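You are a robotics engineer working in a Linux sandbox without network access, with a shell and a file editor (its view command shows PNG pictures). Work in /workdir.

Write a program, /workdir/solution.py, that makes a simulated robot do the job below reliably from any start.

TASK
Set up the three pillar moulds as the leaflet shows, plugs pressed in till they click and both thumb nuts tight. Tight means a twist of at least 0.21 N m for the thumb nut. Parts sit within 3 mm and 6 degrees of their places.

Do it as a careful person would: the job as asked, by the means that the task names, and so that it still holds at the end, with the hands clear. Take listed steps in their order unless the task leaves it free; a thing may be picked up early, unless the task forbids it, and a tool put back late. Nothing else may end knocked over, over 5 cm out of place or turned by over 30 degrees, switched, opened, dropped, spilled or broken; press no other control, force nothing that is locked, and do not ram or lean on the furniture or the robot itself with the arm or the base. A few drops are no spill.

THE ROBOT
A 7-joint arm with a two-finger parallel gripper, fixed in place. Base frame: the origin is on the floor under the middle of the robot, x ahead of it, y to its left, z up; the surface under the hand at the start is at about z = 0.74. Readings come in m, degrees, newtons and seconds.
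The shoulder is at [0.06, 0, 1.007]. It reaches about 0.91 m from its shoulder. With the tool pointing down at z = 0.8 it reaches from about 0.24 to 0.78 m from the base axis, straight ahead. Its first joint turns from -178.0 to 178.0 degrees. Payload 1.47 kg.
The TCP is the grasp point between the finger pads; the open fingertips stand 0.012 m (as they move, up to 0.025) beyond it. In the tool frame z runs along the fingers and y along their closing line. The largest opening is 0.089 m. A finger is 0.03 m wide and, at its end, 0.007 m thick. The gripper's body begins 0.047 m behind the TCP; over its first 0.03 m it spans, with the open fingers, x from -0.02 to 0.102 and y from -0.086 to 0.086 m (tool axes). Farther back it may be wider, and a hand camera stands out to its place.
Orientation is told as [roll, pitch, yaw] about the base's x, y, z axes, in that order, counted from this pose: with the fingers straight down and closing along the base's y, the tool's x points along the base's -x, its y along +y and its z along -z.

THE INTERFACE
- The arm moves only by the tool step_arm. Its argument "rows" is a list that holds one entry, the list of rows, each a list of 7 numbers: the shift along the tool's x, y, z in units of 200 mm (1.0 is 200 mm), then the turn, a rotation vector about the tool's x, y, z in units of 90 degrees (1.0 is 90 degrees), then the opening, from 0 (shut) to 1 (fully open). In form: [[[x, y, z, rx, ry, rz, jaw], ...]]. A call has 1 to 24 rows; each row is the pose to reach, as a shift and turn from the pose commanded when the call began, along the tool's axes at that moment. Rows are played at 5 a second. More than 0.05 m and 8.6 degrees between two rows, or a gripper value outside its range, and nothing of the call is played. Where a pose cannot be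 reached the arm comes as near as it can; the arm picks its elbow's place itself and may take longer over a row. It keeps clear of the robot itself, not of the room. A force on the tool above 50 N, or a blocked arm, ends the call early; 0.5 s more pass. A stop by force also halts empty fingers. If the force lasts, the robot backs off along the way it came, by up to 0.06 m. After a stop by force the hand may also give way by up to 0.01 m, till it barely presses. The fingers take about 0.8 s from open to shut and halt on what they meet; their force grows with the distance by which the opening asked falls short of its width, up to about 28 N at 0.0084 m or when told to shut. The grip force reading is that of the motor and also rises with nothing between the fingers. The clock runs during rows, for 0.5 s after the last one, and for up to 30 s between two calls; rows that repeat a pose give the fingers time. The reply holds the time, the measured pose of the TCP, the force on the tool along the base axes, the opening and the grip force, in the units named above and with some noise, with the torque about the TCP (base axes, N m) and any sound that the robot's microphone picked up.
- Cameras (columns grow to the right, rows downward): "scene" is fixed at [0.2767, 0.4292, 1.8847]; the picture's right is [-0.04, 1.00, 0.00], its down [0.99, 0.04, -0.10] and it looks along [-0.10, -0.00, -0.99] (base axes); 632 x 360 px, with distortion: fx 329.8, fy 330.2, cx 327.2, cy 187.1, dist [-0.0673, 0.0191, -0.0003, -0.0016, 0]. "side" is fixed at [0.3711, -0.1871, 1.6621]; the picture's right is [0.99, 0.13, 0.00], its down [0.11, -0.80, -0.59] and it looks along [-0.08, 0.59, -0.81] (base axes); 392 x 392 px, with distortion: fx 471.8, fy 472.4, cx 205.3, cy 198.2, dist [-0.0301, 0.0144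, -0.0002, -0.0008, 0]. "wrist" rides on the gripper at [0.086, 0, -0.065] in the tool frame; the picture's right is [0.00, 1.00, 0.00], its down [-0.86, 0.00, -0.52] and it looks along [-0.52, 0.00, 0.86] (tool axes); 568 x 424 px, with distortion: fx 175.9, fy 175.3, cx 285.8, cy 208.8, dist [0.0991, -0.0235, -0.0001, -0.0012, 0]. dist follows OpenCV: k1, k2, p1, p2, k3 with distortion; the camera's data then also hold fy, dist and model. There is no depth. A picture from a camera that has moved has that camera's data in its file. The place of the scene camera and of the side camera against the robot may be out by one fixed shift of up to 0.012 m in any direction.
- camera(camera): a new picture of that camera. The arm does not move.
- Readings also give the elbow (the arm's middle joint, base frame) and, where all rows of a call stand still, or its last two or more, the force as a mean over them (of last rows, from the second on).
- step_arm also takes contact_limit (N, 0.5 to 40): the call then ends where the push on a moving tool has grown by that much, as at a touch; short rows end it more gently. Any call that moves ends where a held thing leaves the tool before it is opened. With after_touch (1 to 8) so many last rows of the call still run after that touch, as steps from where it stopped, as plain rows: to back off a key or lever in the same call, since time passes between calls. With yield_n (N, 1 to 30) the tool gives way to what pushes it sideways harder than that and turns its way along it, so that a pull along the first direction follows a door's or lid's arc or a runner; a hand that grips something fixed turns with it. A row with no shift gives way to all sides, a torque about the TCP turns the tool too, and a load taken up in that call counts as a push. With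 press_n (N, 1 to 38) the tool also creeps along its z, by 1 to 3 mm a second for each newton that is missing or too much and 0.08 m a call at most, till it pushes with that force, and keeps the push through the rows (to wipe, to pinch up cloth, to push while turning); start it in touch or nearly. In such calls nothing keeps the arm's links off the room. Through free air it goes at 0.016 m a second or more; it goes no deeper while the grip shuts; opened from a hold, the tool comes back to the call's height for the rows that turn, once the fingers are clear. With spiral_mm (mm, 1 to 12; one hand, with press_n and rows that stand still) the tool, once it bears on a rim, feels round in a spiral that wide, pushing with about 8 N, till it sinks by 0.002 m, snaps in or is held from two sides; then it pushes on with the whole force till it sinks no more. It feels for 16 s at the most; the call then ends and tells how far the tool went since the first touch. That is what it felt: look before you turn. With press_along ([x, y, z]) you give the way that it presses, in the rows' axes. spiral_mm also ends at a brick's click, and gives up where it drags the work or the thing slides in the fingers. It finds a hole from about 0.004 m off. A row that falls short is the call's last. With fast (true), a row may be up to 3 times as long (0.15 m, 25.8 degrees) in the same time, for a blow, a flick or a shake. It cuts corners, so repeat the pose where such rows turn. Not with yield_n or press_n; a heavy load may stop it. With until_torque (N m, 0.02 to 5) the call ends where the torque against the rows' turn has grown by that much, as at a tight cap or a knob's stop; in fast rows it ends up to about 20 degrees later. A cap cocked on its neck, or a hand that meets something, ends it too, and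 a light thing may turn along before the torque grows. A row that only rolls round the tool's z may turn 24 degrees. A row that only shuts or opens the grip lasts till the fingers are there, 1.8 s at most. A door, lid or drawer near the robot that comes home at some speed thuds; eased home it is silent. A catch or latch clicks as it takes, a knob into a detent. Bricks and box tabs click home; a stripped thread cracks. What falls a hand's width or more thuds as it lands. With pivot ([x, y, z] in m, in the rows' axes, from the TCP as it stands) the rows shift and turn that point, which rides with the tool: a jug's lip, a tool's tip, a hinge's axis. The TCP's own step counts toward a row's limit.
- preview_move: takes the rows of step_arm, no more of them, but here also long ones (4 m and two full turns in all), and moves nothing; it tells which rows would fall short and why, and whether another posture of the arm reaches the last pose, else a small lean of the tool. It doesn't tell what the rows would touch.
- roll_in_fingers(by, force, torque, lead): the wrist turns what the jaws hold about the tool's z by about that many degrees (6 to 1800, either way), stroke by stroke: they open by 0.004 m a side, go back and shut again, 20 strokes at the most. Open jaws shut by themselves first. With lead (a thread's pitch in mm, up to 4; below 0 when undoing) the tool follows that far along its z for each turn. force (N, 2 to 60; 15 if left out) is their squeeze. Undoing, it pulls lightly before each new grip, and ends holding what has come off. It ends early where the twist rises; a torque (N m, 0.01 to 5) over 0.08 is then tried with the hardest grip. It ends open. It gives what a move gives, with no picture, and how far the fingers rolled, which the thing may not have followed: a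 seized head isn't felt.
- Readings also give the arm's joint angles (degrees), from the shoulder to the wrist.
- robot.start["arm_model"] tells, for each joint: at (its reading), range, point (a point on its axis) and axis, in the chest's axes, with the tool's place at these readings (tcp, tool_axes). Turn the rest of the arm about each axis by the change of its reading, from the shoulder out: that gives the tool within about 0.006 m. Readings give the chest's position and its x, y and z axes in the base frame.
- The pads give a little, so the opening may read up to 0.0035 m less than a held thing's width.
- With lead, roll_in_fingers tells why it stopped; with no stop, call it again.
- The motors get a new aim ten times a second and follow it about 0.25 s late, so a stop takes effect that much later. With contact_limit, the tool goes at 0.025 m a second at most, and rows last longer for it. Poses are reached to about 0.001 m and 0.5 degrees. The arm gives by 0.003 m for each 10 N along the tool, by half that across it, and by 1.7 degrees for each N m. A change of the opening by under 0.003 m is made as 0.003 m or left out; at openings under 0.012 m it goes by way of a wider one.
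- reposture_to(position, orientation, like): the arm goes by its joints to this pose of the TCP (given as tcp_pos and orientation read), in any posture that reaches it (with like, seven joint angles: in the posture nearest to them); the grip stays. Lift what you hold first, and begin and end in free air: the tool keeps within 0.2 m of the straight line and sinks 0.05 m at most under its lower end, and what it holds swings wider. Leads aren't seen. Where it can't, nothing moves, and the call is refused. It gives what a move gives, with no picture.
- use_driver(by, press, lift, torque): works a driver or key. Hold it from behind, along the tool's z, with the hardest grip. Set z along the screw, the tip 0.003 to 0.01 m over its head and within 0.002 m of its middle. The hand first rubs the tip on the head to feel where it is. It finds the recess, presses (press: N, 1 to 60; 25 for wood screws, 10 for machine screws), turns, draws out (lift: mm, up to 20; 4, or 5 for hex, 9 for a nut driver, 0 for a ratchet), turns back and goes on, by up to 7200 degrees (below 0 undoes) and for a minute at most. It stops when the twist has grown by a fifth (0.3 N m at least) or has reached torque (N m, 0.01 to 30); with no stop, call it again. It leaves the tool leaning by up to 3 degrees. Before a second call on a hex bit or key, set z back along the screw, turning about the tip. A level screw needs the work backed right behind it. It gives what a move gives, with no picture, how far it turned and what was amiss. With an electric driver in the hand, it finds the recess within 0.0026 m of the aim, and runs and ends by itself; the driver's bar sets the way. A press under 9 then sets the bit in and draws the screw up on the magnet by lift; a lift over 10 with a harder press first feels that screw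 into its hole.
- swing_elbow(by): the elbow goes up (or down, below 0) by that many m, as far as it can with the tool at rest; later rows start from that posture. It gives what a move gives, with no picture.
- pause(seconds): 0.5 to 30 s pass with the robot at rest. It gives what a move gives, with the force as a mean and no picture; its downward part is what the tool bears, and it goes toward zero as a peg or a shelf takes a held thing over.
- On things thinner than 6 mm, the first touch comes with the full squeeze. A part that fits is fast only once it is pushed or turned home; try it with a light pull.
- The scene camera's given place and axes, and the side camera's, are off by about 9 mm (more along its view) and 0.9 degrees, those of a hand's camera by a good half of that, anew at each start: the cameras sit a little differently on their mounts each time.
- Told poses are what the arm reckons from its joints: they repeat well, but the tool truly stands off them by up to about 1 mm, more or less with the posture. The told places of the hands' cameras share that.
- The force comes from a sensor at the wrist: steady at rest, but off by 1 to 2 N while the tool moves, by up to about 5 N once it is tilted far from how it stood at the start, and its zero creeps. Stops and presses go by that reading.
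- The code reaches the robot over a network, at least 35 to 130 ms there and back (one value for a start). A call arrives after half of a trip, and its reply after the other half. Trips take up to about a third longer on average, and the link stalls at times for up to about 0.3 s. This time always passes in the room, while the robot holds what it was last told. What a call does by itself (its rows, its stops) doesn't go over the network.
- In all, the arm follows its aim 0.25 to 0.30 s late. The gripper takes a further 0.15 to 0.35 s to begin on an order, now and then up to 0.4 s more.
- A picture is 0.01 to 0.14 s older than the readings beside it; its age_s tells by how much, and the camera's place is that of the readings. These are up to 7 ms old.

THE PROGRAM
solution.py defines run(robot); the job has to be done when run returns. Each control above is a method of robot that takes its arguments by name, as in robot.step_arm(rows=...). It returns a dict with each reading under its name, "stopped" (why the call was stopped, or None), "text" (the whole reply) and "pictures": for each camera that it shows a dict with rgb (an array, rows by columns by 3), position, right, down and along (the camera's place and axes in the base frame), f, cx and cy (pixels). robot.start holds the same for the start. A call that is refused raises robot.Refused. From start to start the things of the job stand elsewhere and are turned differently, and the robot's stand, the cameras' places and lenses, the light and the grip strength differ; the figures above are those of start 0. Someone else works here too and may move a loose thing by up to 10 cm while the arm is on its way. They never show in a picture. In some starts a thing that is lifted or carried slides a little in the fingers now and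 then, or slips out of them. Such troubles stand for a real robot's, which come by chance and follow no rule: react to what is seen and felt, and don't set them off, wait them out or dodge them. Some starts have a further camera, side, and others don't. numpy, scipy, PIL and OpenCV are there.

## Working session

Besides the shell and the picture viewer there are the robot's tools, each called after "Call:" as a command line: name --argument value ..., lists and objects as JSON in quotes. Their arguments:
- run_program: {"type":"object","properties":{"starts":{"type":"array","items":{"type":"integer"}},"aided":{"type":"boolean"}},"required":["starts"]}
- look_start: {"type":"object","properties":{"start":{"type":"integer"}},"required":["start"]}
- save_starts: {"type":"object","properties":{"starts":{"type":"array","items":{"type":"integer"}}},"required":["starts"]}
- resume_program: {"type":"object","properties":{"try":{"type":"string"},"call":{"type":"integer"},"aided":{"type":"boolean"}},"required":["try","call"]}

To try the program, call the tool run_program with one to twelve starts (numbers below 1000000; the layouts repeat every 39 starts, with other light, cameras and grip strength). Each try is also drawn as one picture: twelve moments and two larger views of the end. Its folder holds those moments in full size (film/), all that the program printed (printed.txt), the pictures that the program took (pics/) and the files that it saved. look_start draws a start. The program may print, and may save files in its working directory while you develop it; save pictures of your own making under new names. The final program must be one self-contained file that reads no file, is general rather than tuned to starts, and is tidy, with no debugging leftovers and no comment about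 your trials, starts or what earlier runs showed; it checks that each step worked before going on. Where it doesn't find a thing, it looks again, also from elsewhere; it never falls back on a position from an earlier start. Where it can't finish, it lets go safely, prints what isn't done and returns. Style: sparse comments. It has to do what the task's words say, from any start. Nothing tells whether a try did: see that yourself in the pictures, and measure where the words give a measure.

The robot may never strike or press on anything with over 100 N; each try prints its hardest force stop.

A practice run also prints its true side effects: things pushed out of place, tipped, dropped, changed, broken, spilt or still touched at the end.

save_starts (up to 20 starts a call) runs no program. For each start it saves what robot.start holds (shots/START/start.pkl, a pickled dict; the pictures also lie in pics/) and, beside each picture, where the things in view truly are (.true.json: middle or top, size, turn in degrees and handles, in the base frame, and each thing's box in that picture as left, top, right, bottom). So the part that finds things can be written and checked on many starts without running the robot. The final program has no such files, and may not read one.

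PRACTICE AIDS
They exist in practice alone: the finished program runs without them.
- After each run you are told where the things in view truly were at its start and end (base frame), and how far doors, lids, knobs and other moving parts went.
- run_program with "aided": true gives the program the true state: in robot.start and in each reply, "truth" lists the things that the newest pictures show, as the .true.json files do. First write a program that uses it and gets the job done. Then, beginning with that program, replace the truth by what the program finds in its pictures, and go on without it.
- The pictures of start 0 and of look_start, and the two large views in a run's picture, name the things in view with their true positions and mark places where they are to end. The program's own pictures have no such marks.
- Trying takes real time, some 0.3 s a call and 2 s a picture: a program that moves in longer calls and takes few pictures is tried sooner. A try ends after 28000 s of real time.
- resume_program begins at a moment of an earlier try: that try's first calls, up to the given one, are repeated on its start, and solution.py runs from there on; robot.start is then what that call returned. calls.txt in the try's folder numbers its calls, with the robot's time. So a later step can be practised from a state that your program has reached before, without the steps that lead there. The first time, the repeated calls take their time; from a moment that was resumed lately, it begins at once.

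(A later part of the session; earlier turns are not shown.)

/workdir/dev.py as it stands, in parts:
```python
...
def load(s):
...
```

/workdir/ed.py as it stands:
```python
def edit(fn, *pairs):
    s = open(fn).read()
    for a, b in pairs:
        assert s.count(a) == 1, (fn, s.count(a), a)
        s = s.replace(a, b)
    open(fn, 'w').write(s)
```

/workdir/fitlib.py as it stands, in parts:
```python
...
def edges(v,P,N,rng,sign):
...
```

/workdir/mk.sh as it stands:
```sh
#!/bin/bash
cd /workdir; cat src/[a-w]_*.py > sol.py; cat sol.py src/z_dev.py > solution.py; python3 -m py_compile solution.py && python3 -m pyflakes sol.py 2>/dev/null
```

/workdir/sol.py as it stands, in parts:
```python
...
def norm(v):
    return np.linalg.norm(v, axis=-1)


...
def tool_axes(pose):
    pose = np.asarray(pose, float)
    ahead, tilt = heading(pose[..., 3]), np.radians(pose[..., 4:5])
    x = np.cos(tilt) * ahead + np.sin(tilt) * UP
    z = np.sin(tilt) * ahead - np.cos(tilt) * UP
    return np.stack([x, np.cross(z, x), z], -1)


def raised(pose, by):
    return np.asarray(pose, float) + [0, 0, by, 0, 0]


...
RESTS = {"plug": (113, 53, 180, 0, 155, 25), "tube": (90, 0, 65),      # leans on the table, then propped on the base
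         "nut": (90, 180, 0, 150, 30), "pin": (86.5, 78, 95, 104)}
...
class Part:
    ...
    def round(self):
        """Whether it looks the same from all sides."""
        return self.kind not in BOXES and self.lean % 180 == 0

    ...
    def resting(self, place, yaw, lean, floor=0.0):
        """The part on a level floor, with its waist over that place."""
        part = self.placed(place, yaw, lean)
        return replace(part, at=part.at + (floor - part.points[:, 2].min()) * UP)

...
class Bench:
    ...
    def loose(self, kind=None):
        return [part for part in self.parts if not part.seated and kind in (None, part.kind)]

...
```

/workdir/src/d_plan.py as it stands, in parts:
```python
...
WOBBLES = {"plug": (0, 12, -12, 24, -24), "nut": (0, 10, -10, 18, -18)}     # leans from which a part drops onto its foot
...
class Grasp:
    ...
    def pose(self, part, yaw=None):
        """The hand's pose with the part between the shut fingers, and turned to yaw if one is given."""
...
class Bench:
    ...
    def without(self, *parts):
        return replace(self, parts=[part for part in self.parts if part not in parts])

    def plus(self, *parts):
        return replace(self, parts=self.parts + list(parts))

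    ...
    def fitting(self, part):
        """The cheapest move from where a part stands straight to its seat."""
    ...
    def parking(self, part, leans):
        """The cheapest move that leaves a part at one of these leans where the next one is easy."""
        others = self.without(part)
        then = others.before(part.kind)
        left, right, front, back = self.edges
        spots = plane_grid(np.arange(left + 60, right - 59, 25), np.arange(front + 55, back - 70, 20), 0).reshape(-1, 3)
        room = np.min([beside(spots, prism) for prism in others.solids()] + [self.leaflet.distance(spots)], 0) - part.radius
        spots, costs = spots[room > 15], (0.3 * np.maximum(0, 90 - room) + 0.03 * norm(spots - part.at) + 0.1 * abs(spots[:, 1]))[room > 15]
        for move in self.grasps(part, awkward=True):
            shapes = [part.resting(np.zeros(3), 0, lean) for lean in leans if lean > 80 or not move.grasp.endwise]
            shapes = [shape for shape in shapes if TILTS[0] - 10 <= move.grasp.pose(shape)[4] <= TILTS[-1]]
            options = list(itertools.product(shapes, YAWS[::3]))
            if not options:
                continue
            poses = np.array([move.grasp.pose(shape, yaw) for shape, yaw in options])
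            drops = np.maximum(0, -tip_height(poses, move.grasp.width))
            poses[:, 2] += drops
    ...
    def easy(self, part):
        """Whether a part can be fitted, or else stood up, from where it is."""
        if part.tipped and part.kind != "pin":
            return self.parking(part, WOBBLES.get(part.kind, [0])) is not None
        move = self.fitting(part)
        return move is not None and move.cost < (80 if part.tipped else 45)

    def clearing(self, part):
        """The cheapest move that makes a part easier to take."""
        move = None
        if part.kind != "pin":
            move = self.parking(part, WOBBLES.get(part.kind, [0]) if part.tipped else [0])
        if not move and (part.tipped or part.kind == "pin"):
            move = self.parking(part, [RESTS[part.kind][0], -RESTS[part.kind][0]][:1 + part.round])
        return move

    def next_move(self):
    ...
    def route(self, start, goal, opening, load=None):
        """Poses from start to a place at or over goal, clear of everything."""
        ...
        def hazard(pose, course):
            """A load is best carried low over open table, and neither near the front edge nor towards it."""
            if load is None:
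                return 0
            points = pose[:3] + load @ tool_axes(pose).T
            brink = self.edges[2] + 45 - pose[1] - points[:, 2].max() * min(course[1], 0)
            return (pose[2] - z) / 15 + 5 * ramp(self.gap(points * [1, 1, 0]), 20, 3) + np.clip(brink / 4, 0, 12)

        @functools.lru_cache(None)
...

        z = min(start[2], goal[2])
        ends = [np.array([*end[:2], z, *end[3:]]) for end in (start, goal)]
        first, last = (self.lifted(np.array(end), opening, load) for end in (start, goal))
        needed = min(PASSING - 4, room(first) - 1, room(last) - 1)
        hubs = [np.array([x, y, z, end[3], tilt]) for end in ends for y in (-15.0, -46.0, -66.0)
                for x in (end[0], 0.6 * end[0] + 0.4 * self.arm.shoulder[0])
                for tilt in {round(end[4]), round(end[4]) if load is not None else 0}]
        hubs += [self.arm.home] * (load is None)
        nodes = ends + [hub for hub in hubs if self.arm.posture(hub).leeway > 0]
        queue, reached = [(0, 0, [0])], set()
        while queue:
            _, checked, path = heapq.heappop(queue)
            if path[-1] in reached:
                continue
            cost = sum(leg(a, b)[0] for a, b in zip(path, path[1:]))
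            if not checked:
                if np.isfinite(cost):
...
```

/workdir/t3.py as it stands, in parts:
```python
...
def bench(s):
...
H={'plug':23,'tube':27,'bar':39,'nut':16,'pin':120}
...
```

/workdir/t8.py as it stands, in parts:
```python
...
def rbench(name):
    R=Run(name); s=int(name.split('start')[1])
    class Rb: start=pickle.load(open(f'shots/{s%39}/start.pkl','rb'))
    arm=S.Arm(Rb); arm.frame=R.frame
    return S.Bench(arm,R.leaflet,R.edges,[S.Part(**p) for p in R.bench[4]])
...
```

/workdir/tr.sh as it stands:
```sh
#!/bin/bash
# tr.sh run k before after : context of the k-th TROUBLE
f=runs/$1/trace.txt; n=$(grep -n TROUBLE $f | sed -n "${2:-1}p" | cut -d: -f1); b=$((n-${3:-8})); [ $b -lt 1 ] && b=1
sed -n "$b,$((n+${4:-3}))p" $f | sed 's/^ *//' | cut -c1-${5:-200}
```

Call:
run_program --starts '[235,236,237,238,239,240,241,242,243,244,245,246]' --aided true

```text
start 235: the program ran to its end; ended at 1373 s after 497 calls; force stops 0; side effects: none; picture: runs/037_start235/film.png
truly, at the start (base frame, m): slim mould tube middle [0.166, 0.462, 0.78], turned 144.0 degrees; wick pin middle [0.505, 0.221, 0.806], turned 145.0 degrees; medium mould tube middle [0.163, 0.642, 0.78], turned -152.0 degrees; wick pin middle [0.538, 0.199, 0.806], turned 145.0 degrees; wide mould tube middle [0.15, 0.743, 0.78], turned 149.0 degrees; wick pin middle [0.571, 0.176, 0.806], turned 145.0 degrees; wick bar middle [0.445, 0.142, 0.747], turned -54.0 degrees; mould plug middle [0.222, 0.694, 0.752], turned 163.0 degrees; mould plug middle [0.182, 0.543, 0.752], turned -103.0 degrees; mould plug middle [0.027, 0.642, 0.752], turned 96.0 degrees; thumb nut middle [0.597, 0.112, 0.747], turned -179.0 degrees; thumb nut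 middle [0.599, 0.275, 0.747], turned -150.0 degrees; pin block middle [0.537, 0.2, 0.76], turned -34.0 degrees; mould leaflet middle [0.414, 0.5, 0.89], turned -46.0 degrees
truly, at the end (base frame, m): 
Setback: stopped in row 5: the held thing left the tool; the commanded pose is now the measured one.
Setback: the hand finds no room to take and fit a nut.
Setback: the hand finds no room to take and fit a nut.
Setback: the hand finds no room to take and fit a nut.
Setback: the hand finds no room to take and fit a nut.
Setback: the hand finds no room to take and fit a nut.
Setback: the hand finds no room to take and fit a nut.
Setback: the hand finds no room to take and fit a nut.
Setback: the hand finds no room to take and fit a nut.
Setback: the hand finds no room to take and fit a nut.
Not done: pin not fitted, pin not fitted, pin not fitted, nut not fitted, nuts not tight.
t 1373 cpu 403

start 236: the program ran to its end; ended at 1044 s after 372 calls; force stops 0; side effects: none; picture: runs/037_start236/film.png
truly, at the start (base frame, m): slim mould tube middle [0.034, 0.802, 0.78], turned -109.0 degrees; wick pin middle [0.438, 0.402, 0.806], turned 131.0 degrees; medium mould tube middle [-0.018, 0.71, 0.78], turned -125.0 degrees; wick pin middle [0.464, 0.372, 0.806], turned 131.0 degrees; wide mould tube middle [0.142, 0.701, 0.78], turned -100.0 degrees; wick pin middle [0.491, 0.342, 0.806], turned 131.0 degrees; wick bar middle [0.481, 0.246, 0.747], turned 144.0 degrees; mould plug middle [0.086, 0.636, 0.752], turned 72.0 degrees; mould plug middle [0.142, 0.503, 0.752], turned 132.0 degrees; mould plug middle [0.285, 0.558, 0.752], turned -87.0 degrees; thumb nut middle [0.305, 0.369, 0.747], turned -174.0 degrees; thumb nut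 middle [0.392, 0.46, 0.747], turned 140.0 degrees; pin block middle [0.465, 0.373, 0.76], turned -49.0 degrees; mould leaflet middle [0.385, 0.597, 0.89], turned -45.0 degrees
truly, at the end (base frame, m): slim mould tube middle [0.225, 0.531, 0.805], turned -64.0 degrees; wick pin middle [0.226, 0.531, 0.819], turned 126.0 degrees; medium mould tube middle [0.268, 0.488, 0.805], turned -115.0 degrees; wick pin middle [0.317, 0.442, 0.819], turned 128.0 degrees; wide mould tube middle [0.316, 0.441, 0.805], turned -85.0 degrees; wick pin middle [0.269, 0.488, 0.819], turned 123.0 degrees; wick bar middle [0.273, 0.485, 0.852], turned -45.0 degrees; mould plug middle [0.226, 0.531, 0.765], turned 108.0 degrees; mould plug middle [0.269, 0.488, 0.765], turned 117.0 degrees; mould plug middle [0.316, 0.441, 0.765], turned -19.0 degrees; thumb nut middle [0.351, 0.405, 0.866], turned 40.0 degrees; thumb nut middle [0.193, 0.564, 0.867], turned -141.0 degrees
Done.
t 1044 cpu 83

start 237: the program ran to its end; ended at 1122 s after 481 calls; force stops 0; side effects: none; picture: runs/037_start237/film.png
truly, at the start (base frame, m): slim mould tube middle [0.142, 0.526, 0.78], turned 127.0 degrees; wick pin middle [0.527, 0.105, 0.806], turned 135.0 degrees; medium mould tube middle [0.118, 0.438, 0.78], turned -159.0 degrees; wick pin middle [0.555, 0.077, 0.806], turned 135.0 degrees; wide mould tube middle [0.172, 0.322, 0.78], turned 133.0 degrees; wick pin middle [0.583, 0.048, 0.806], turned 135.0 degrees; wick bar middle [0.535, -0.017, 0.747], turned -44.0 degrees; mould plug middle [0.241, 0.506, 0.752], turned 139.0 degrees; mould plug middle [0.065, 0.558, 0.752], turned -135.0 degrees; mould plug middle [0.008, 0.626, 0.752], turned 8.0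 degrees; thumb nut middle [0.639, 0.143, 0.747], turned -126.0 degrees; thumb nut middle [0.636, -0.026, 0.747], turned 38.0 degrees; mould leaflet middle [0.489, 0.348, 0.89], turned -44.0 degrees
truly, at the end (base frame, m): slim mould tube middle [0.297, 0.319, 0.805], turned 152.0 degrees; wick pin middle [0.388, 0.228, 0.819], turned 135.0 degrees; medium mould tube middle [0.339, 0.275, 0.805], turned 167.0 degrees; wick pin middle [0.341, 0.276, 0.819], turned 134.0 degrees; wide mould tube middle [0.387, 0.229, 0.805], turned 158.0 degrees; wick pin middle [0.297, 0.319, 0.819], turned 133.0 degrees; wick bar middle [0.344, 0.272, 0.852], turned -45.0 degrees; mould plug middle [0.296, 0.319, 0.765], turned -171.0 degrees; mould plug middle [0.339, 0.276, 0.765], turned 164.0 degrees; mould plug middle [0.387, 0.228, 0.765], turned -111.0 degrees; thumb nut middle [0.422, 0.193, 0.866], turned -19.0 degrees; thumb nut middle [0.264, 0.351, 0.867], turned -62.0 degrees; mould leaflet middle [0.489, 0.348, 0.89], turned -44.0 degrees
Setback: the grip missed the nut.
Done.
t 1122 cpu 54

start 238: the program ran to its end; ended at 1209 s after 468 calls; force stops 0; side effects: none; picture: runs/037_start238/film.png
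truly, at the start (base frame, m): slim mould tube middle [0.243, 0.644, 0.78], turned 155.0 degrees; wick pin middle [0.586, 0.243, 0.806], turned 134.0 degrees; medium mould tube middle [0.296, 0.373, 0.78], turned 150.0 degrees; wick pin middle [0.613, 0.214, 0.806], turned 134.0 degrees; wide mould tube middle [0.141, 0.601, 0.78], turned -174.0 degrees; wick pin middle [0.641, 0.185, 0.806], turned 134.0 degrees; wick bar middle [0.603, 0.145, 0.747], turned 138.0 degrees; mould plug middle [0.293, 0.68, 0.752], turned -132.0 degrees; mould plug middle [0.118, 0.693, 0.752], turned 61.0 degrees; mould plug middle [0.197, 0.51, 0.752], turned 26.0 degrees; thumb nut middle [0.714, 0.273, 0.747], turned -60.0 degrees; thumb nut middle [0.641, 0.284, 0.747], turned -105.0 degrees; mould leaflet middle [0.489, 0.484, 0.89], turned -43.0 degrees; pin block middle [0.613, 0.215, 0.76], turned -46.0 degrees
truly, at the end (base frame, m): slim mould tube middle [0.332, 0.425, 0.805], turned -180.0 degrees; wick pin middle [0.423, 0.335, 0.819], turned 132.0 degrees; medium mould tube middle [0.375, 0.382, 0.805], turned 140.0 degrees; wick pin middle [0.375, 0.383, 0.819], turned 136.0 degrees; wide mould tube middle [0.423, 0.334, 0.805], turned -159.0 degrees; wick pin middle [0.332, 0.426, 0.819], turned 130.0 degrees; wick bar middle [0.379, 0.379, 0.852], turned -45.0 degrees; mould plug middle [0.332, 0.425, 0.765], turned 163.0 degrees; mould plug middle [0.375, 0.382, 0.765], turned 126.0 degrees; mould plug middle [0.422, 0.334, 0.765], turned -72.0 degrees; thumb nut middle [0.299, 0.457, 0.867], turned -40.0 degrees; thumb nut middle [0.458, 0.299, 0.866], turned 174.0 degrees; mould leaflet middle [0.489, 0.484, 0.89], turned -43.0 degrees
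Setback: stopped in row 4: the held thing left the tool; the commanded pose is now the measured one.
Done.
t 1208 cpu 78

start 239: the program ran to its end; ended at 1106 s after 420 calls; force stops 0; side effects: none; picture: runs/037_start239/film.png
truly, at the start (base frame, m): slim mould tube middle [0.121, 0.649, 0.78], turned -75.0 degrees; wick pin middle [0.529, 0.176, 0.806], turned 144.0 degrees; medium mould tube middle [0.223, 0.64, 0.78], turned -146.0 degrees; wick pin middle [0.562, 0.153, 0.806], turned 144.0 degrees; wide mould tube middle [0.153, 0.514, 0.78], turned -121.0 degrees; wick pin middle [0.594, 0.129, 0.806], turned 144.0 degrees; wick bar middle [0.537, 0.059, 0.747], turned -50.0 degrees; mould plug middle [0.264, 0.327, 0.752], turned 0.0 degrees; mould plug middle [0.085, 0.56, 0.752], turned 23.0 degrees; mould plug middle [0.193, 0.388, 0.752], turned 166.0 degrees; thumb nut middle [0.601, 0.262, 0.747], turned -119.0 degrees; thumb nut middle [0.674, 0.251, 0.747], turned 56.0 degrees; mould leaflet middle [0.424, 0.46, 0.89], turned -39.0 degrees
truly, at the end (base frame, m): slim mould tube middle [0.297, 0.39, 0.805], turned -68.0 degrees; wick pin middle [0.387, 0.299, 0.819], turned 144.0 degrees; medium mould tube middle [0.34, 0.346, 0.805], turned 155.0 degrees; wick pin middle [0.34, 0.347, 0.819], turned 155.0 degrees; wide mould tube middle [0.387, 0.299, 0.805], turned -112.0 degrees; wick pin middle [0.296, 0.391, 0.819], turned 144.0 degrees; wick bar middle [0.343, 0.344, 0.852], turned -45.0 degrees; mould plug middle [0.296, 0.39, 0.765], turned -15.0 degrees; mould plug middle [0.339, 0.346, 0.765], turned -6.0 degrees; mould plug middle [0.387, 0.299, 0.765], turned 82.0 degrees; thumb nut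 middle [0.264, 0.422, 0.867], turned 6.0 degrees; thumb nut middle [0.422, 0.264, 0.866], turned -101.0 degrees; mould leaflet middle [0.424, 0.46, 0.89], turned -39.0 degrees
Setback: stopped in row 7: the held thing left the tool; the commanded pose is now the measured one.
Setback: something is in the way of the hand at the bar.
Setback: stopped in row 23: the held thing left the tool; the commanded pose is now the measured one.
Done.
t 1106 cpu 68

start 240: the program ran to its end; ended at 1385 s after 593 calls; force stops 0; side effects: none; picture: runs/037_start240/film.png
truly, at the start (base frame, m): slim mould tube middle [0.045, 0.557, 0.78], turned -34.0 degrees; wick pin middle [0.52, 0.193, 0.806], turned 160.0 degrees; medium mould tube middle [0.207, 0.646, 0.78], turned -123.0 degrees; wick pin middle [0.558, 0.179, 0.806], turned 160.0 degrees; wide mould tube middle [0.082, 0.69, 0.78], turned 81.0 degrees; wick pin middle [0.596, 0.166, 0.806], turned 160.0 degrees; wick bar middle [0.586, 0.003, 0.747], turned 120.0 degrees; mould plug middle [0.267, 0.512, 0.752], turned 130.0 degrees; mould plug middle [-0.015, 0.622, 0.752], turned -172.0 degrees; mould plug middle [0.159, 0.509, 0.752], turned -15.0 degrees; thumb nut middle [0.39, 0.375, 0.747], turned -34.0 degrees; thumb nut middle [0.641, 0.265, 0.747], turned -51.0 degrees; mould leaflet middle [0.427, 0.482, 0.89], turned -46.0 degrees
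truly, at the end (base frame, m): slim mould tube middle [0.261, 0.425, 0.805], turned -29.0 degrees; wick pin middle [0.352, 0.335, 0.819], turned 167.0 degrees; medium mould tube middle [0.304, 0.381, 0.805], turned -142.0 degrees; wick pin middle [0.304, 0.382, 0.819], turned 162.0 degrees; wide mould tube middle [0.352, 0.335, 0.805], turned 91.0 degrees; wick pin middle [0.261, 0.425, 0.819], turned 155.0 degrees; wick bar middle [0.308, 0.379, 0.852], turned -45.0 degrees; mould plug middle [0.261, 0.425, 0.765], turned 69.0 degrees; mould plug middle [0.304, 0.382, 0.765], turned 148.0 degrees; mould plug middle [0.351, 0.334, 0.765], turned -135.0 degrees; thumb nut middle [0.228, 0.457, 0.867], turned 98.0 degrees; thumb nut middle [0.387, 0.299, 0.866], turned 114.0 degrees; mould leaflet middle [0.427, 0.482, 0.89], turned -46.0 degrees
Setback: stopped in row 14: the held thing left the tool; the commanded pose is now the measured one.
Setback: stopped in row 22: the held thing left the tool; the commanded pose is now the measured one.
Setback: stopped in row 16: the held thing left the tool; the commanded pose is now the measured one.
Done.
t 1385 cpu 128

start 241: the program ran to its end; ended at 916 s after 333 calls; force stops 0; side effects: none; picture: runs/037_start241/film.png
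truly, at the start (base frame, m): slim mould tube middle [0.221, 0.441, 0.78], turned -45.0 degrees; wick pin middle [0.474, 0.182, 0.806], turned 135.0 degrees; medium mould tube middle [0.05, 0.671, 0.78], turned -152.0 degrees; wick pin middle [0.502, 0.153, 0.806], turned 135.0 degrees; wide mould tube middle [0.134, 0.62, 0.78], turned 98.0 degrees; wick pin middle [0.53, 0.125, 0.806], turned 135.0 degrees; wick bar middle [0.603, -0.031, 0.747], turned 137.0 degrees; mould plug middle [0.15, 0.46, 0.752], turned -78.0 degrees; mould plug middle [0.034, 0.542, 0.752], turned -14.0 degrees; mould plug middle [0.258, 0.252, 0.752], turned 71.0 degrees; thumb nut middle [0.603, 0.15, 0.747], turned 95.0 degrees; thumb nut middle [0.645, 0.113, 0.747], turned -106.0 degrees; mould leaflet middle [0.443, 0.371, 0.89], turned -45.0 degrees; pin block middle [0.502, 0.155, 0.76], turned -45.0 degrees
truly, at the end (base frame, m): slim mould tube middle [0.261, 0.355, 0.805], turned -20.0 degrees; wick pin middle [0.352, 0.263, 0.819], turned 132.0 degrees; medium mould tube middle [0.304, 0.311, 0.805], turned -136.0 degrees; wick pin middle [0.305, 0.312, 0.819], turned 132.0 degrees; wide mould tube middle [0.351, 0.264, 0.805], turned 104.0 degrees; wick pin middle [0.261, 0.354, 0.819], turned 135.0 degrees; wick bar middle [0.308, 0.308, 0.852], turned -45.0 degrees; mould plug middle [0.261, 0.354, 0.765], turned -72.0 degrees; mould plug middle [0.304, 0.311, 0.765], turned -38.0 degrees; mould plug middle [0.351, 0.264, 0.765], turned -4.0 degrees; thumb nut middle [0.387, 0.228, 0.866], turned -103.0 degrees; thumb nut middle [0.228, 0.387, 0.867], turned 150.0 degrees; mould leaflet middle [0.443, 0.371, 0.89], turned -45.0 degrees
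Setback: the medium tube is not where it was.
Done.
t 916 cpu 44

start 242: the program ran to its end; ended at 1234 s after 473 calls; force stops 0; side effects: none; picture: runs/037_start242/film.png
truly, at the start (base frame, m): slim mould tube middle [0.175, 0.611, 0.78], turned 8.0 degrees; wick pin middle [0.419, 0.193, 0.806], turned 131.0 degrees; medium mould tube middle [-0.041, 0.636, 0.78], turned -148.0 degrees; wick pin middle [0.446, 0.163, 0.806], turned 131.0 degrees; wide mould tube middle [0.08, 0.717, 0.78], turned 3.0 degrees; wick pin middle [0.472, 0.133, 0.806], turned 131.0 degrees; wick bar middle [0.486, -0.024, 0.747], turned 120.0 degrees; mould plug middle [0.109, 0.588, 0.752], turned -125.0 degrees; mould plug middle [0.105, 0.425, 0.752], turned 96.0 degrees; mould plug middle [0.148, 0.517, 0.752], turned -166.0 degrees; thumb nut middle [0.547, 0.199, 0.747], turned -14.0 degrees; thumb nut middle [0.342, 0.358, 0.747], turned -9.0 degrees; pin block middle [0.446, 0.164, 0.76], turned -49.0 degrees; mould leaflet middle [0.385, 0.456, 0.89], turned -45.0 degrees
truly, at the end (base frame, m): slim mould tube middle [0.226, 0.39, 0.805], turned -7.0 degrees; wick pin middle [0.317, 0.299, 0.819], turned 116.0 degrees; medium mould tube middle [0.269, 0.347, 0.805], turned 171.0 degrees; wick pin middle [0.269, 0.347, 0.819], turned 126.0 degrees; wide mould tube middle [0.316, 0.299, 0.805], turned 7.0 degrees; wick pin middle [0.226, 0.39, 0.819], turned 125.0 degrees; wick bar middle [0.273, 0.343, 0.852], turned -45.0 degrees; mould plug middle [0.226, 0.39, 0.765], turned -60.0 degrees; mould plug middle [0.269, 0.346, 0.765], turned 79.0 degrees; mould plug middle [0.316, 0.299, 0.765], turned 89.0 degrees; thumb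 nut middle [0.351, 0.264, 0.866], turned -85.0 degrees; thumb nut middle [0.193, 0.422, 0.867], turned 61.0 degrees; mould leaflet middle [0.385, 0.456, 0.89], turned -45.0 degrees
Setback: stopped in row 5: the held thing left the tool; the commanded pose is now the measured one.
Setback: stopped in row 6: the held thing left the tool; the commanded pose is now the measured one.
Setback: stopped in row 5: the held thing left the tool; the commanded pose is now the measured one.
Done.
t 1234 cpu 88

start 243: the program ran to its end; ended at 1076 s after 406 calls; force stops 0; side effects: none; picture: runs/037_start243/film.png
truly, at the start (base frame, m): slim mould tube middle [0.439, 0.131, 0.78], turned 58.0 degrees; wick pin middle [0.417, -0.206, 0.806], turned 96.0 degrees; medium mould tube middle [0.42, 0.461, 0.78], turned 111.0 degrees; wick pin middle [0.421, -0.246, 0.806], turned 96.0 degrees; wide mould tube middle [0.504, 0.383, 0.78], turned -176.0 degrees; wick pin middle [0.425, -0.285, 0.806], turned 96.0 degrees; wick bar middle [0.313, -0.146, 0.747], turned 101.0 degrees; mould plug middle [0.316, 0.344, 0.752], turned 145.0 degrees; mould plug middle [0.405, 0.354, 0.752], turned 112.0 degrees; mould plug middle [0.432, 0.264, 0.752], turned -51.0 degrees; thumb nut middle [0.455, 0.02, 0.747], turned 71.0 degrees; thumb nut middle [0.532, -0.385, 0.747], turned 98.0 degrees; pin block middle [0.422, -0.245, 0.76], turned -84.0 degrees; mould leaflet middle [0.547, 0.034, 0.89], turned -89.0 degrees
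truly, at the end (base frame, m): slim mould tube middle [0.385, 0.116, 0.805], turned 58.0 degrees; wick pin middle [0.385, -0.012, 0.819], turned 99.0 degrees; medium mould tube middle [0.384, 0.055, 0.805], turned 68.0 degrees; wick pin middle [0.386, 0.055, 0.819], turned 100.0 degrees; wide mould tube middle [0.385, -0.012, 0.805], turned -177.0 degrees; wick pin middle [0.385, 0.117, 0.819], turned 105.0 degrees; wick bar middle [0.386, 0.05, 0.852], turned -90.0 degrees; mould plug middle [0.385, 0.116, 0.765], turned 152.0 degrees; mould plug middle [0.385, 0.055, 0.765], turned 77.0 degrees; mould plug middle [0.385, -0.012, 0.765], turned -148.0 degrees; thumb nut middle [0.385, -0.062, 0.866], turned -60.0 degrees; thumb nut middle [0.385, 0.162, 0.867], turned 111.0 degrees; mould leaflet middle [0.547, 0.034, 0.89], turned -89.0 degrees
Done.
t 1076 cpu 55

start 244: the program ran to its end; ended at 1074 s after 415 calls; force stops 0; side effects: none; picture: runs/037_start244/film.png
truly, at the start (base frame, m): slim mould tube middle [0.231, 0.536, 0.78], turned 61.0 degrees; wick pin middle [0.493, 0.149, 0.806], turned 139.0 degrees; medium mould tube middle [0.024, 0.619, 0.78], turned 29.0 degrees; wick pin middle [0.523, 0.123, 0.806], turned 139.0 degrees; wide mould tube middle [0.147, 0.624, 0.78], turned -1.0 degrees; wick pin middle [0.553, 0.097, 0.806], turned 139.0 degrees; wick bar middle [0.526, 0.037, 0.747], turned -48.0 degrees; mould plug middle [0.084, 0.714, 0.752], turned 19.0 degrees; mould plug middle [0.173, 0.435, 0.752], turned 72.0 degrees; mould plug middle [0.087, 0.524, 0.752], turned -85.0 degrees; thumb nut middle [0.408, 0.07, 0.747], turned -143.0 degrees; thumb nut middle [0.331, 0.181, 0.747], turned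 -104.0 degrees; mould leaflet middle [0.455, 0.34, 0.89], turned -45.0 degrees
truly, at the end (base frame, m): slim mould tube middle [0.261, 0.355, 0.805], turned 81.0 degrees; wick pin middle [0.352, 0.263, 0.819], turned 144.0 degrees; medium mould tube middle [0.305, 0.311, 0.805], turned 20.0 degrees; wick pin middle [0.305, 0.311, 0.819], turned 142.0 degrees; wide mould tube middle [0.351, 0.264, 0.805], turned 3.0 degrees; wick pin middle [0.262, 0.354, 0.819], turned 148.0 degrees; wick bar middle [0.308, 0.307, 0.852], turned -45.0 degrees; mould plug middle [0.261, 0.354, 0.765], turned 81.0 degrees; mould plug middle [0.304, 0.311, 0.765], turned 56.0 degrees; mould plug middle [0.351, 0.264, 0.764], turned 168.0 degrees; thumb nut middle [0.228, 0.387, 0.867], turned -24.0 degrees; thumb nut middle [0.387, 0.228, 0.866], turned 66.0 degrees; mould leaflet middle [0.455, 0.34, 0.89], turned -45.0 degrees
Setback: the yellow plug is not where it was.
Done.
t 1074 cpu 57

start 245: the program ran to its end; ended at 1023 s after 377 calls; force stops 0; side effects: none; picture: runs/037_start245/film.png
truly, at the start (base frame, m): slim mould tube middle [0.066, 0.457, 0.78], turned -93.0 degrees; wick pin middle [0.389, 0.275, 0.806], turned 135.0 degrees; medium mould tube middle [0.072, 0.673, 0.78], turned -179.0 degrees; wick pin middle [0.417, 0.246, 0.806], turned 135.0 degrees; wide mould tube middle [-0.041, 0.606, 0.78], turned 9.0 degrees; wick pin middle [0.445, 0.218, 0.806], turned 135.0 degrees; wick bar middle [0.369, 0.159, 0.747], turned -50.0 degrees; mould plug middle [0.015, 0.774, 0.752], turned -114.0 degrees; mould plug middle [-0.124, 0.684, 0.752], turned 48.0 degrees; mould plug middle [0.046, 0.577, 0.752], turned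 -48.0 degrees; thumb nut middle [0.511, 0.075, 0.747], turned -142.0 degrees; thumb nut middle [0.488, 0.358, 0.747], turned 60.0 degrees; mould leaflet middle [0.292, 0.521, 0.89], turned -43.0 degrees; pin block middle [0.417, 0.247, 0.76], turned -45.0 degrees
truly, at the end (base frame, m): slim mould tube middle [0.155, 0.461, 0.805], turned -77.0 degrees; wick pin middle [0.245, 0.371, 0.819], turned 135.0 degrees; medium mould tube middle [0.198, 0.417, 0.805], turned 122.0 degrees; wick pin middle [0.197, 0.418, 0.819], turned 135.0 degrees; wide mould tube middle [0.246, 0.37, 0.805], turned -1.0 degrees; wick pin middle [0.154, 0.461, 0.819], turned 136.0 degrees; wick bar middle [0.202, 0.414, 0.852], turned -45.0 degrees; mould plug middle [0.155, 0.46, 0.765], turned 150.0 degrees; mould plug middle [0.198, 0.417, 0.765], turned 32.0 degrees; mould plug middle [0.245, 0.37, 0.765], turned 177.0 degrees; thumb nut middle [0.122, 0.493, 0.867], turned 139.0 degrees; thumb nut middle [0.281, 0.334, 0.866], turned -125.0 degrees; mould leaflet middle [0.292, 0.521, 0.89], turned -43.0 degrees
Done.
t 1023 cpu 58

start 246: the program ran to its end; ended at 1060 s after 380 calls; force stops 0; side effects: none; picture: runs/037_start246/film.png
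truly, at the start (base frame, m): slim mould tube middle [0.485, 0.287, 0.78], turned -115.0 degrees; wick pin middle [0.419, -0.285, 0.806], turned 88.0 degrees; medium mould tube middle [0.436, 0.211, 0.78], turned 97.0 degrees; wick pin middle [0.418, -0.325, 0.806], turned 88.0 degrees; wide mould tube middle [0.327, 0.207, 0.78], turned 64.0 degrees; wick pin middle [0.417, -0.365, 0.806], turned 88.0 degrees; wick bar middle [0.351, -0.508, 0.747], turned 92.0 degrees; mould plug middle [0.313, 0.077, 0.752], turned 152.0 degrees; mould plug middle [0.406, 0.309, 0.752], turned -124.0 degrees; mould plug middle [0.447, -0.094, 0.752], turned -69.0 degrees; thumb nut middle [0.464, -0.487, 0.747], turned -26.0 degrees; thumb nut middle [0.544, -0.385, 0.747], turned -134.0 degrees; pin block middle [0.419, -0.324, 0.76], turned -92.0 degrees; mould leaflet middle [0.545, -0.05, 0.89], turned -90.0 degrees
truly, at the end (base frame, m): slim mould tube middle [0.386, 0.016, 0.805], turned -90.0 degrees; wick pin middle [0.385, -0.112, 0.819], turned 85.0 degrees; medium mould tube middle [0.385, -0.045, 0.805], turned 58.0 degrees; wick pin middle [0.385, -0.045, 0.819], turned 72.0 degrees; wide mould tube middle [0.385, -0.112, 0.805], turned 74.0 degrees; wick pin middle [0.385, 0.016, 0.819], turned 86.0 degrees; wick bar middle [0.386, -0.05, 0.852], turned -90.0 degrees; mould plug middle [0.385, 0.016, 0.765], turned -144.0 degrees; mould plug middle [0.385, -0.045, 0.765], turned 164.0 degrees; mould plug middle [0.385, -0.112, 0.764], turned -1.0 degrees; thumb nut middle [0.385, 0.062, 0.867], turned 97.0 degrees; thumb nut middle [0.385, -0.162, 0.866], turned 58.0 degrees; mould leaflet middle [0.545, -0.05, 0.89], turned -90.0 degrees
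Setback: stopped in row 5: the held thing left the tool; the commanded pose is now the measured one.
Done.
t 1060 cpu 53
```

```bash
cd /workdir; python3 t16.py 037 | cut -c1-140; grep -n "= recognise" runs/037_start235/trace.txt | head -3; ./tr.sh 037_start237 1 14 3 170; ./tr.sh 037_start239 2 7 1 170; python3 - <<'E'
from t8 import *
b=rbench('037_start235'); print(b.arm.shoulder,b.leaflet,[(str(p),p.at.round(),round(p.yaw),round(p.lean)) for p in b.loose()])
E
```

```text
037_start235 210 nut [274. 124. 105.  30.  -0.] -> []
037_start238 37 nut [259. 122. 123.  30. -10.] -> []
037_start239 54 plug [-64. -46. 106.  77.   0.] -> [('[-31. -12.  14.]', 6)]
037_start239 256 nut [426. -58.  50.  45. -15.] -> [('[-1.  3.  7.]', 0)]
037_start240 73 plug [-46. -27. 117.  64.  -0.] -> [('[-37. -19.  20.]', 30)]
037_start240 265 nut [199. -66.  45.   8.  -0.] -> [('[14. -1.  7.]', 0)]
037_start240 306 nut [116. -67. 130. 173.   0.] -> [('[14.  2.  7.]', 0)]
037_start242 176 nut [-70. -66. 105. 193.  -1.] -> [('[41. -0.  7.]', 0)]
037_start242 218 nut [404. -67.  44.  56.   0.] -> [('[21. 53.  7.]', 0)]
037_start242 262 nut [424. -51.  46.  50.   0.] -> []
037_start246 37 plug [-301.    6.  128.  117.   -0.] -> [('[-56.  -3.  12.]', 0)]
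566:    = recognise (0.90 nut[303.   96.6  15.2   0.  180. ])
613:    = recognise (0.81 nut[303.2  96.5  15.2   0.  180. ])
661:    = recognise (0.87 nut[303.2  96.5  15.2   0.  180. ])
= measure (0.98 nut[ 301.4  118.4    0.  -170. ])
= spot (0.90 nut[ 302.3  118.     0.  -170. ])
= measure (0.98 nut[ 301.5  118.4    0.  -170. ])
> reach_down [ 302.8  118.6   67.4 -170.    10. ] nut[ 301.4  118.4    0.  -170. ]
!#198 t465 step {'contact_limit': 5} p[303.4 118.4  68.  189.9   9.9] w38.5 F[-0.1  0.1  0.1] q[  14   -4   11 -140]  
> sight nut[ 301.4  118.4    0.  -170. ]
#199 cam TRUE thumb nut [300.  117.4   7. ] rel [-7.  -0.4 60.7] tilt 0 yaw -81
= measure (1.00 nut[ 300.4  118.1    0.  -170. ])
= spot (0.94 nut[ 301.4  118.4    0.  -170. ])
= measure (1.00 nut[ 300.4  118.1    0.  -170. ])
.#200 t466 step  p[301.6 119.2  56.1 190.2  10.2] w38.5 F[-0.1 -0.1 -0.2] q[  14   -3   11 -140]  
> reach_down [ 301.8  118.4   31.2 -170.    10. ] nut[ 300.4  118.1    0.  -170. ]
!#201 t468 step {'contact_limit': 5} p[301.6 118.3  31.3 190.2  10.2] w38.5 F[-0.2  0.1  0. ] q[  13   -3   11 -140]  
.#202 t470 step  p[301.6 118.3  31.4 190.2  10.2] w0.0 F[-0.2  0.   0.1] q[  14   -3   11 -140]  
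TROUBLE the grip missed the nut
> back_off
.#203 t471 step  p[301.6 118.3  31.4 190.2  10.2] w12.1 F[-0.3  0.   0.1] q[  14   -3   11 -140]  
.#204 t473 step  p[300.8 117.4 190.7 190.1   9.8] w12.1 F[-0.1  0.1  0. ] q[  14   -5   10 -138]  
#171 cam TRUE wick bar [338.  -63.8   7. ] rel [ 0.7 -0.  56.6] tilt 0 yaw -5
= measure (0.96 bar[337.8 -64.1   0.   -5.1])
= spot (0.82 bar[336.5 -64.5   0.   -5. ])
= measure (0.96 bar[337.8 -64.1   0.   -5.1])
.#172 t327 step  p[337.7 -63.7  52.1  -5.    0.4] w29.9 F[-0.1 -0.1 -0.2] q[12 -5  2 56]  
> reach_down [337.8 -64.1  28.1  -5.1   0. ] bar[337.8 -64.1   0.   -5.1]
!#173 t329 step {'contact_limit': 5} p[337.8 -63.8  38.9  -5.    0.1] w29.9 F[-0.8  0.   0.6] q[12 -5  3 55] 6: TOUCH 
TROUBLE something is in the way of the hand at the bar
> back_off
[  92.96 -442.56  266.9 ] Leaflet(at=array([-10.  , 113.17,   0.  ]), yaw=-1) [('pin', array([330.,  42.,   8.]), 0, 0), ('pin', array([251.,  27.,   8.]), 0, 0), ('pin', array([291.,  35.,   8.]), 0, 0), ('nut', array([303.,  96.,  15.]), 0, 180)]
```

```bash
cd /workdir; python3 - <<'E'
from ed import edit
edit('/workdir/src/d_plan.py',('''        """Whether a part can be fitted, or else stood up, from where it is."""
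        if part.tipped and part.kind != "pin":
            return self.parking(part, WOBBLES.get(part.kind, [0])) is not None
        move = self.fitting(part)
        return move is not None and move.cost < (80 if part.tipped else 45)

    def clearing(self, part):
        """The cheapest move that makes a part easier to take."""
        move = None
        if part.kind != "pin":
            move = self.parking(part, WOBBLES.get(part.kind, [0]) if part.tipped else [0])
        if not move and (part.tipped or part.kind == "pin"):
            move = self.parking(part, [RESTS[part.kind][0], -RESTS[part.kind][0]][:1 + part.round])
        return move
''','''        """Whether a part can be fitted, or else turned further up, from where it is."""
        if part.tipped and part.kind != "pin":
            return (self.laying(part) if part.lean == 180 else self.standing(part)) is not None
        move = self.fitting(part)
        return move is not None and move.cost < (80 if part.tipped else 45)

    def standing(self, part):
        return self.parking(part, WOBBLES.get(part.kind, [0]) if part.tipped else [0])

    def laying(self, part):
        side = RESTS[part.kind][0]
        return self.parking(part, [side, -side] if part.round else [side])

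    def clearing(self, part):
        """The cheapest move that makes a part easier to take."""
        if part.kind == "pin":
            return self.laying(part)
        if not part.tipped:
            return self.standing(part)
        return self.standing(part) or self.laying(part) or self.parking(part, [180] * (part.kind in WOBBLES))
'''))
E
cat > t34.py <<'E'
from t8 import *
b=rbench('037_start235')
for _ in range(4):
    t=time.time(); m=b.next_move(); print(m.part,m.part.at.round(),m.part.lean,'->',m.goal.at.round(),m.goal.lean,m.grasp.pose(m.part,m.yaw).round(),m.grasp.pose(m.goal).round(),round(time.time()-t),flush=True)
    g=m.goal
    if g.seated: break
    if not g.tipped: g=g.resting(g.waist,g.yaw,0)
    if g.lean<0: g=g.resting(g.waist,g.yaw+180,-g.lean)
    b=b.without(m.part).plus(g)
E
timeout 570 python3 t34.py; grep -A12 "TROUBLE the grip missed" runs/037_start237/trace.txt | head -0; awk '/TROUBLE/{f=1} f&&/= spot \(.*nut/{print; n++} n>2{exit}' runs/037_start237/trace.txt
```

```text
nut [303.  96.  15.] 180.0 -> [424. -59.  15.] 180 [302.  98.  28. 120.  -5.] [426. -58.  28.  45.  -5.] 15
nut [424. -59.  15.] 180 -> [429. -67.  14.] -90 [425. -58.  31.  50. -30.] [437. -81.  15. 120.  60.] 10
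nut [429. -67.  14.] 90 -> [426. -62.   2.] 18 [422. -55.  33. 480. -15.] [433. -73.  22. 120.  57.] 1
nut [424. -59.   0.] 0 -> [112.   0. 128.] 0.0 [424. -59.  29.  50.   0.] [112.   0. 157. 178.   0.] 0
  = spot (-0.00 nut[ 308.4  126.1    0.  -170. ])
  = spot (0.92 nut[310.3 171.7   0.    0. ])
      = spot (0.92 nut[308.7 170.8   0.  -50. ])
```

```bash
cd /workdir; python3 - <<'E'
from ed import edit
edit('/workdir/src/d_plan.py',('''        spots, costs = spots[room > 15], (0.3 * np.maximum(0, 90 - room) + 0.03 * norm(spots - part.at) + 0.1 * abs(spots[:, 1]))[room > 15]
''','''        brink = any(leans) * np.maximum(0, 90 - np.minimum(spots[:, 1] - front, right - abs(spots[:, 0])))
        costs = 0.3 * np.maximum(0, 90 - room) + 0.03 * norm(spots - part.at) + 0.1 * abs(spots[:, 1]) + 0.5 * brink
        spots, costs = spots[room > 15], costs[room > 15]
'''))
E
cat > t35.py <<'E'
from t3 import *
tot={}
def sim(b,s):
    out=[]
    for _ in range(25):
        if not b.loose(): break
        m=b.next_move(); part,g,goal=m.part,m.grasp,m.goal
        if part.round: part.yaw=m.yaw
        P=g.pose(part); C=S.raised(g.pose(goal),H[part.kind] if goal.seated else 18); load=(part.points-P[:3])@S.tool_axes(P)
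        pickle.dump((b.without(part).parts,P,C,g.width,load,part.kind),open(f'cache/r{s}_{_}.pkl','wb'))
        if goal.seated and goal.kind=='nut': goal.at[2]=120
        if not goal.seated and not goal.tipped: goal=goal.resting(goal.waist,goal.yaw,0)
        b=b.without(part).plus(goal)
if sys.argv[1]=='make':
    for s in map(int,sys.argv[2:]):
        try: sim(bench(s),s)
        except S.Trouble as t: print(s,t)
else:
    for s in map(int,sys.argv[1:]):
        b=bench(s)
        for f in glob.glob(f'cache/r{s}_*.pkl'):
            b.parts,P,C,w,load,kind=pickle.load(open(f,'rb')); t=time.process_time()
            W=np.array(b.route(P,C,w,load)); low=np.array([(p[:3]+load@S.tool_axes(p).T)[:,2].min() for p in W])
            tot.setdefault(kind,[]).append((len(W),(low>55).sum(),(low>90).sum(),time.process_time()-t))
    for k in S.STEPS: print(k,len(tot[k]),'steps, >55, >90, cpu',np.mean(tot[k],0),'max cpu %.0f'%np.max(tot[k],0)[3])
E
(timeout 575 python3 t35.py make 1 3 4 6 8 12 > o1.txt 2>&1 &); sleep 3; timeout 570 python3 t35.py make 0 2 5 23 28 35; cat o1.txt; ls cache/r*_*.pkl | wc -l
```

```text
166
```

```bash
cd /workdir; timeout 280 python3 t35.py 0 1 2 3 4 5 6 8 12 23 28 35; python3 - <<'E'
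from ed import edit
edit('/workdir/src/d_plan.py',('''        hubs += [self.arm.home] * (load is None)
''','''        if load is None:
            hubs.append(self.arm.home)
        elif start[1] > 0:
            hubs += [np.r_[start[0] + aside, y, ends[0][2:]] for aside in (-140, -70, 70, 140) for y in (start[1], -46)
                     if abs(start[0] + aside) < self.edges[1] - 40]
'''))
E
timeout 290 python3 t35.py 0 1 2 3 4 5 6 8 12 23 28 35
```

```text
(no output)
```

```bash
cd /workdir; sed -i 's/            b.parts,P,C,w,load,kind=pickle.load(open(f,.rb.)); t=time.process_time()/&\n            if P[1]<=0: continue/' t35.py; (python3 t35.py 0 1 2 3 4 5 6 8 12 23 28 35 > o2.txt 2>&1 &) ; sleep 8; cp src/d_plan.py /tmp/d_new.py; sed -i 's/elif start\[1\] > 0:/elif False:/' src/d_plan.py; (python3 t35.py 0 1 2 3 4 5 6 8 12 23 28 35 > o1.txt 2>&1 &) ; sleep 8; cp /tmp/d_new.py src/d_plan.py; sleep 540; cat o1.txt; echo; cat o2.txt
```

```text
plug 27 steps, >55, >90, cpu [18.26  8.    4.15  1.5 ] max cpu 5
tube 21 steps, >55, >90, cpu [20.    8.05  2.71  1.46] max cpu 2
Traceback (most recent call last):
  File "/workdir/t35.py", line 26, in <module>
    for k in S.STEPS: print(k,len(tot[k]),'steps, >55, >90, cpu',np.mean(tot[k],0),'max cpu %.0f'%np.max(tot[k],0)[3])
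                                  ~~~^^^
KeyError: 'bar'

plug 27 steps, >55, >90, cpu [18.67  7.52  3.96  3.16] max cpu 12
tube 21 steps, >55, >90, cpu [20.9   7.52  1.76  3.2 ] max cpu 4
Traceback (most recent call last):
  File "/workdir/t35.py", line 26, in <module>
    for k in S.STEPS: print(k,len(tot[k]),'steps, >55, >90, cpu',np.mean(tot[k],0),'max cpu %.0f'%np.max(tot[k],0)[3])
                                  ~~~^^^
KeyError: 'bar'
```

```bash
cd /workdir; sed -i 's/for k in S.STEPS: print/for k in tot: print/' t35.py; (python3 t35.py 0 1 2 3 4 5 6 8 12 23 28 35 > o2.txt 2>&1 &) ; sleep 8; sed -i 's/elif start\[1\] > 0:/elif False:/' src/d_plan.py; (python3 t35.py 0 1 2 3 4 5 6 8 12 23 28 35 > o1.txt 2>&1 &) ; sleep 8; cp /tmp/d_new.py src/d_plan.py; for i in $(seq 55); do sleep 10; pgrep -f t35.py >/dev/null || break; done; cat o1.txt; echo; cat o2.txt
```

```text
plug 27 steps, >55, >90, cpu [18.26  8.    4.15  1.37] max cpu 5
tube 21 steps, >55, >90, cpu [20.    8.05  2.71  1.34] max cpu 2
pin 33 steps, >55, >90, cpu [19.79  9.76  5.15  1.69] max cpu 2
nut 30 steps, >55, >90, cpu [27.5  12.27  6.43  2.27] max cpu 4

plug 27 steps, >55, >90, cpu [18.67  7.52  3.96  2.96] max cpu 11
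tube 21 steps, >55, >90, cpu [20.9   7.52  1.76  3.02] max cpu 4
pin 33 steps, >55, >90, cpu [22.21  9.7   5.06  4.19] max cpu 5
nut 30 steps, >55, >90, cpu [29.1   9.27  4.1   4.37] max cpu 9
```

```bash
cd /workdir; grep -n "elif start\[1\] > 0\|elif False" src/d_plan.py; ./mk.sh; wc -l sol.py; sed -n '/hubs = \[np.array/,/nodes = ends/p' src/d_plan.py
```

```text
393:        elif start[1] > 0:
1793 sol.py
        hubs = [np.array([x, y, z, end[3], tilt]) for end in ends for y in (-15.0, -46.0, -66.0)
                for x in (end[0], 0.6 * end[0] + 0.4 * self.arm.shoulder[0])
                for tilt in {round(end[4]), round(end[4]) if load is not None else 0}]
        if load is None:
            hubs.append(self.arm.home)
        elif start[1] > 0:
            hubs += [np.r_[start[0] + aside, y, ends[0][2:]] for aside in (-140, -70, 70, 140) for y in (start[1], -46)
                     if abs(start[0] + aside) < self.edges[1] - 40]
        nodes = ends + [hub for hub in hubs if self.arm.posture(hub).leeway > 0]
```

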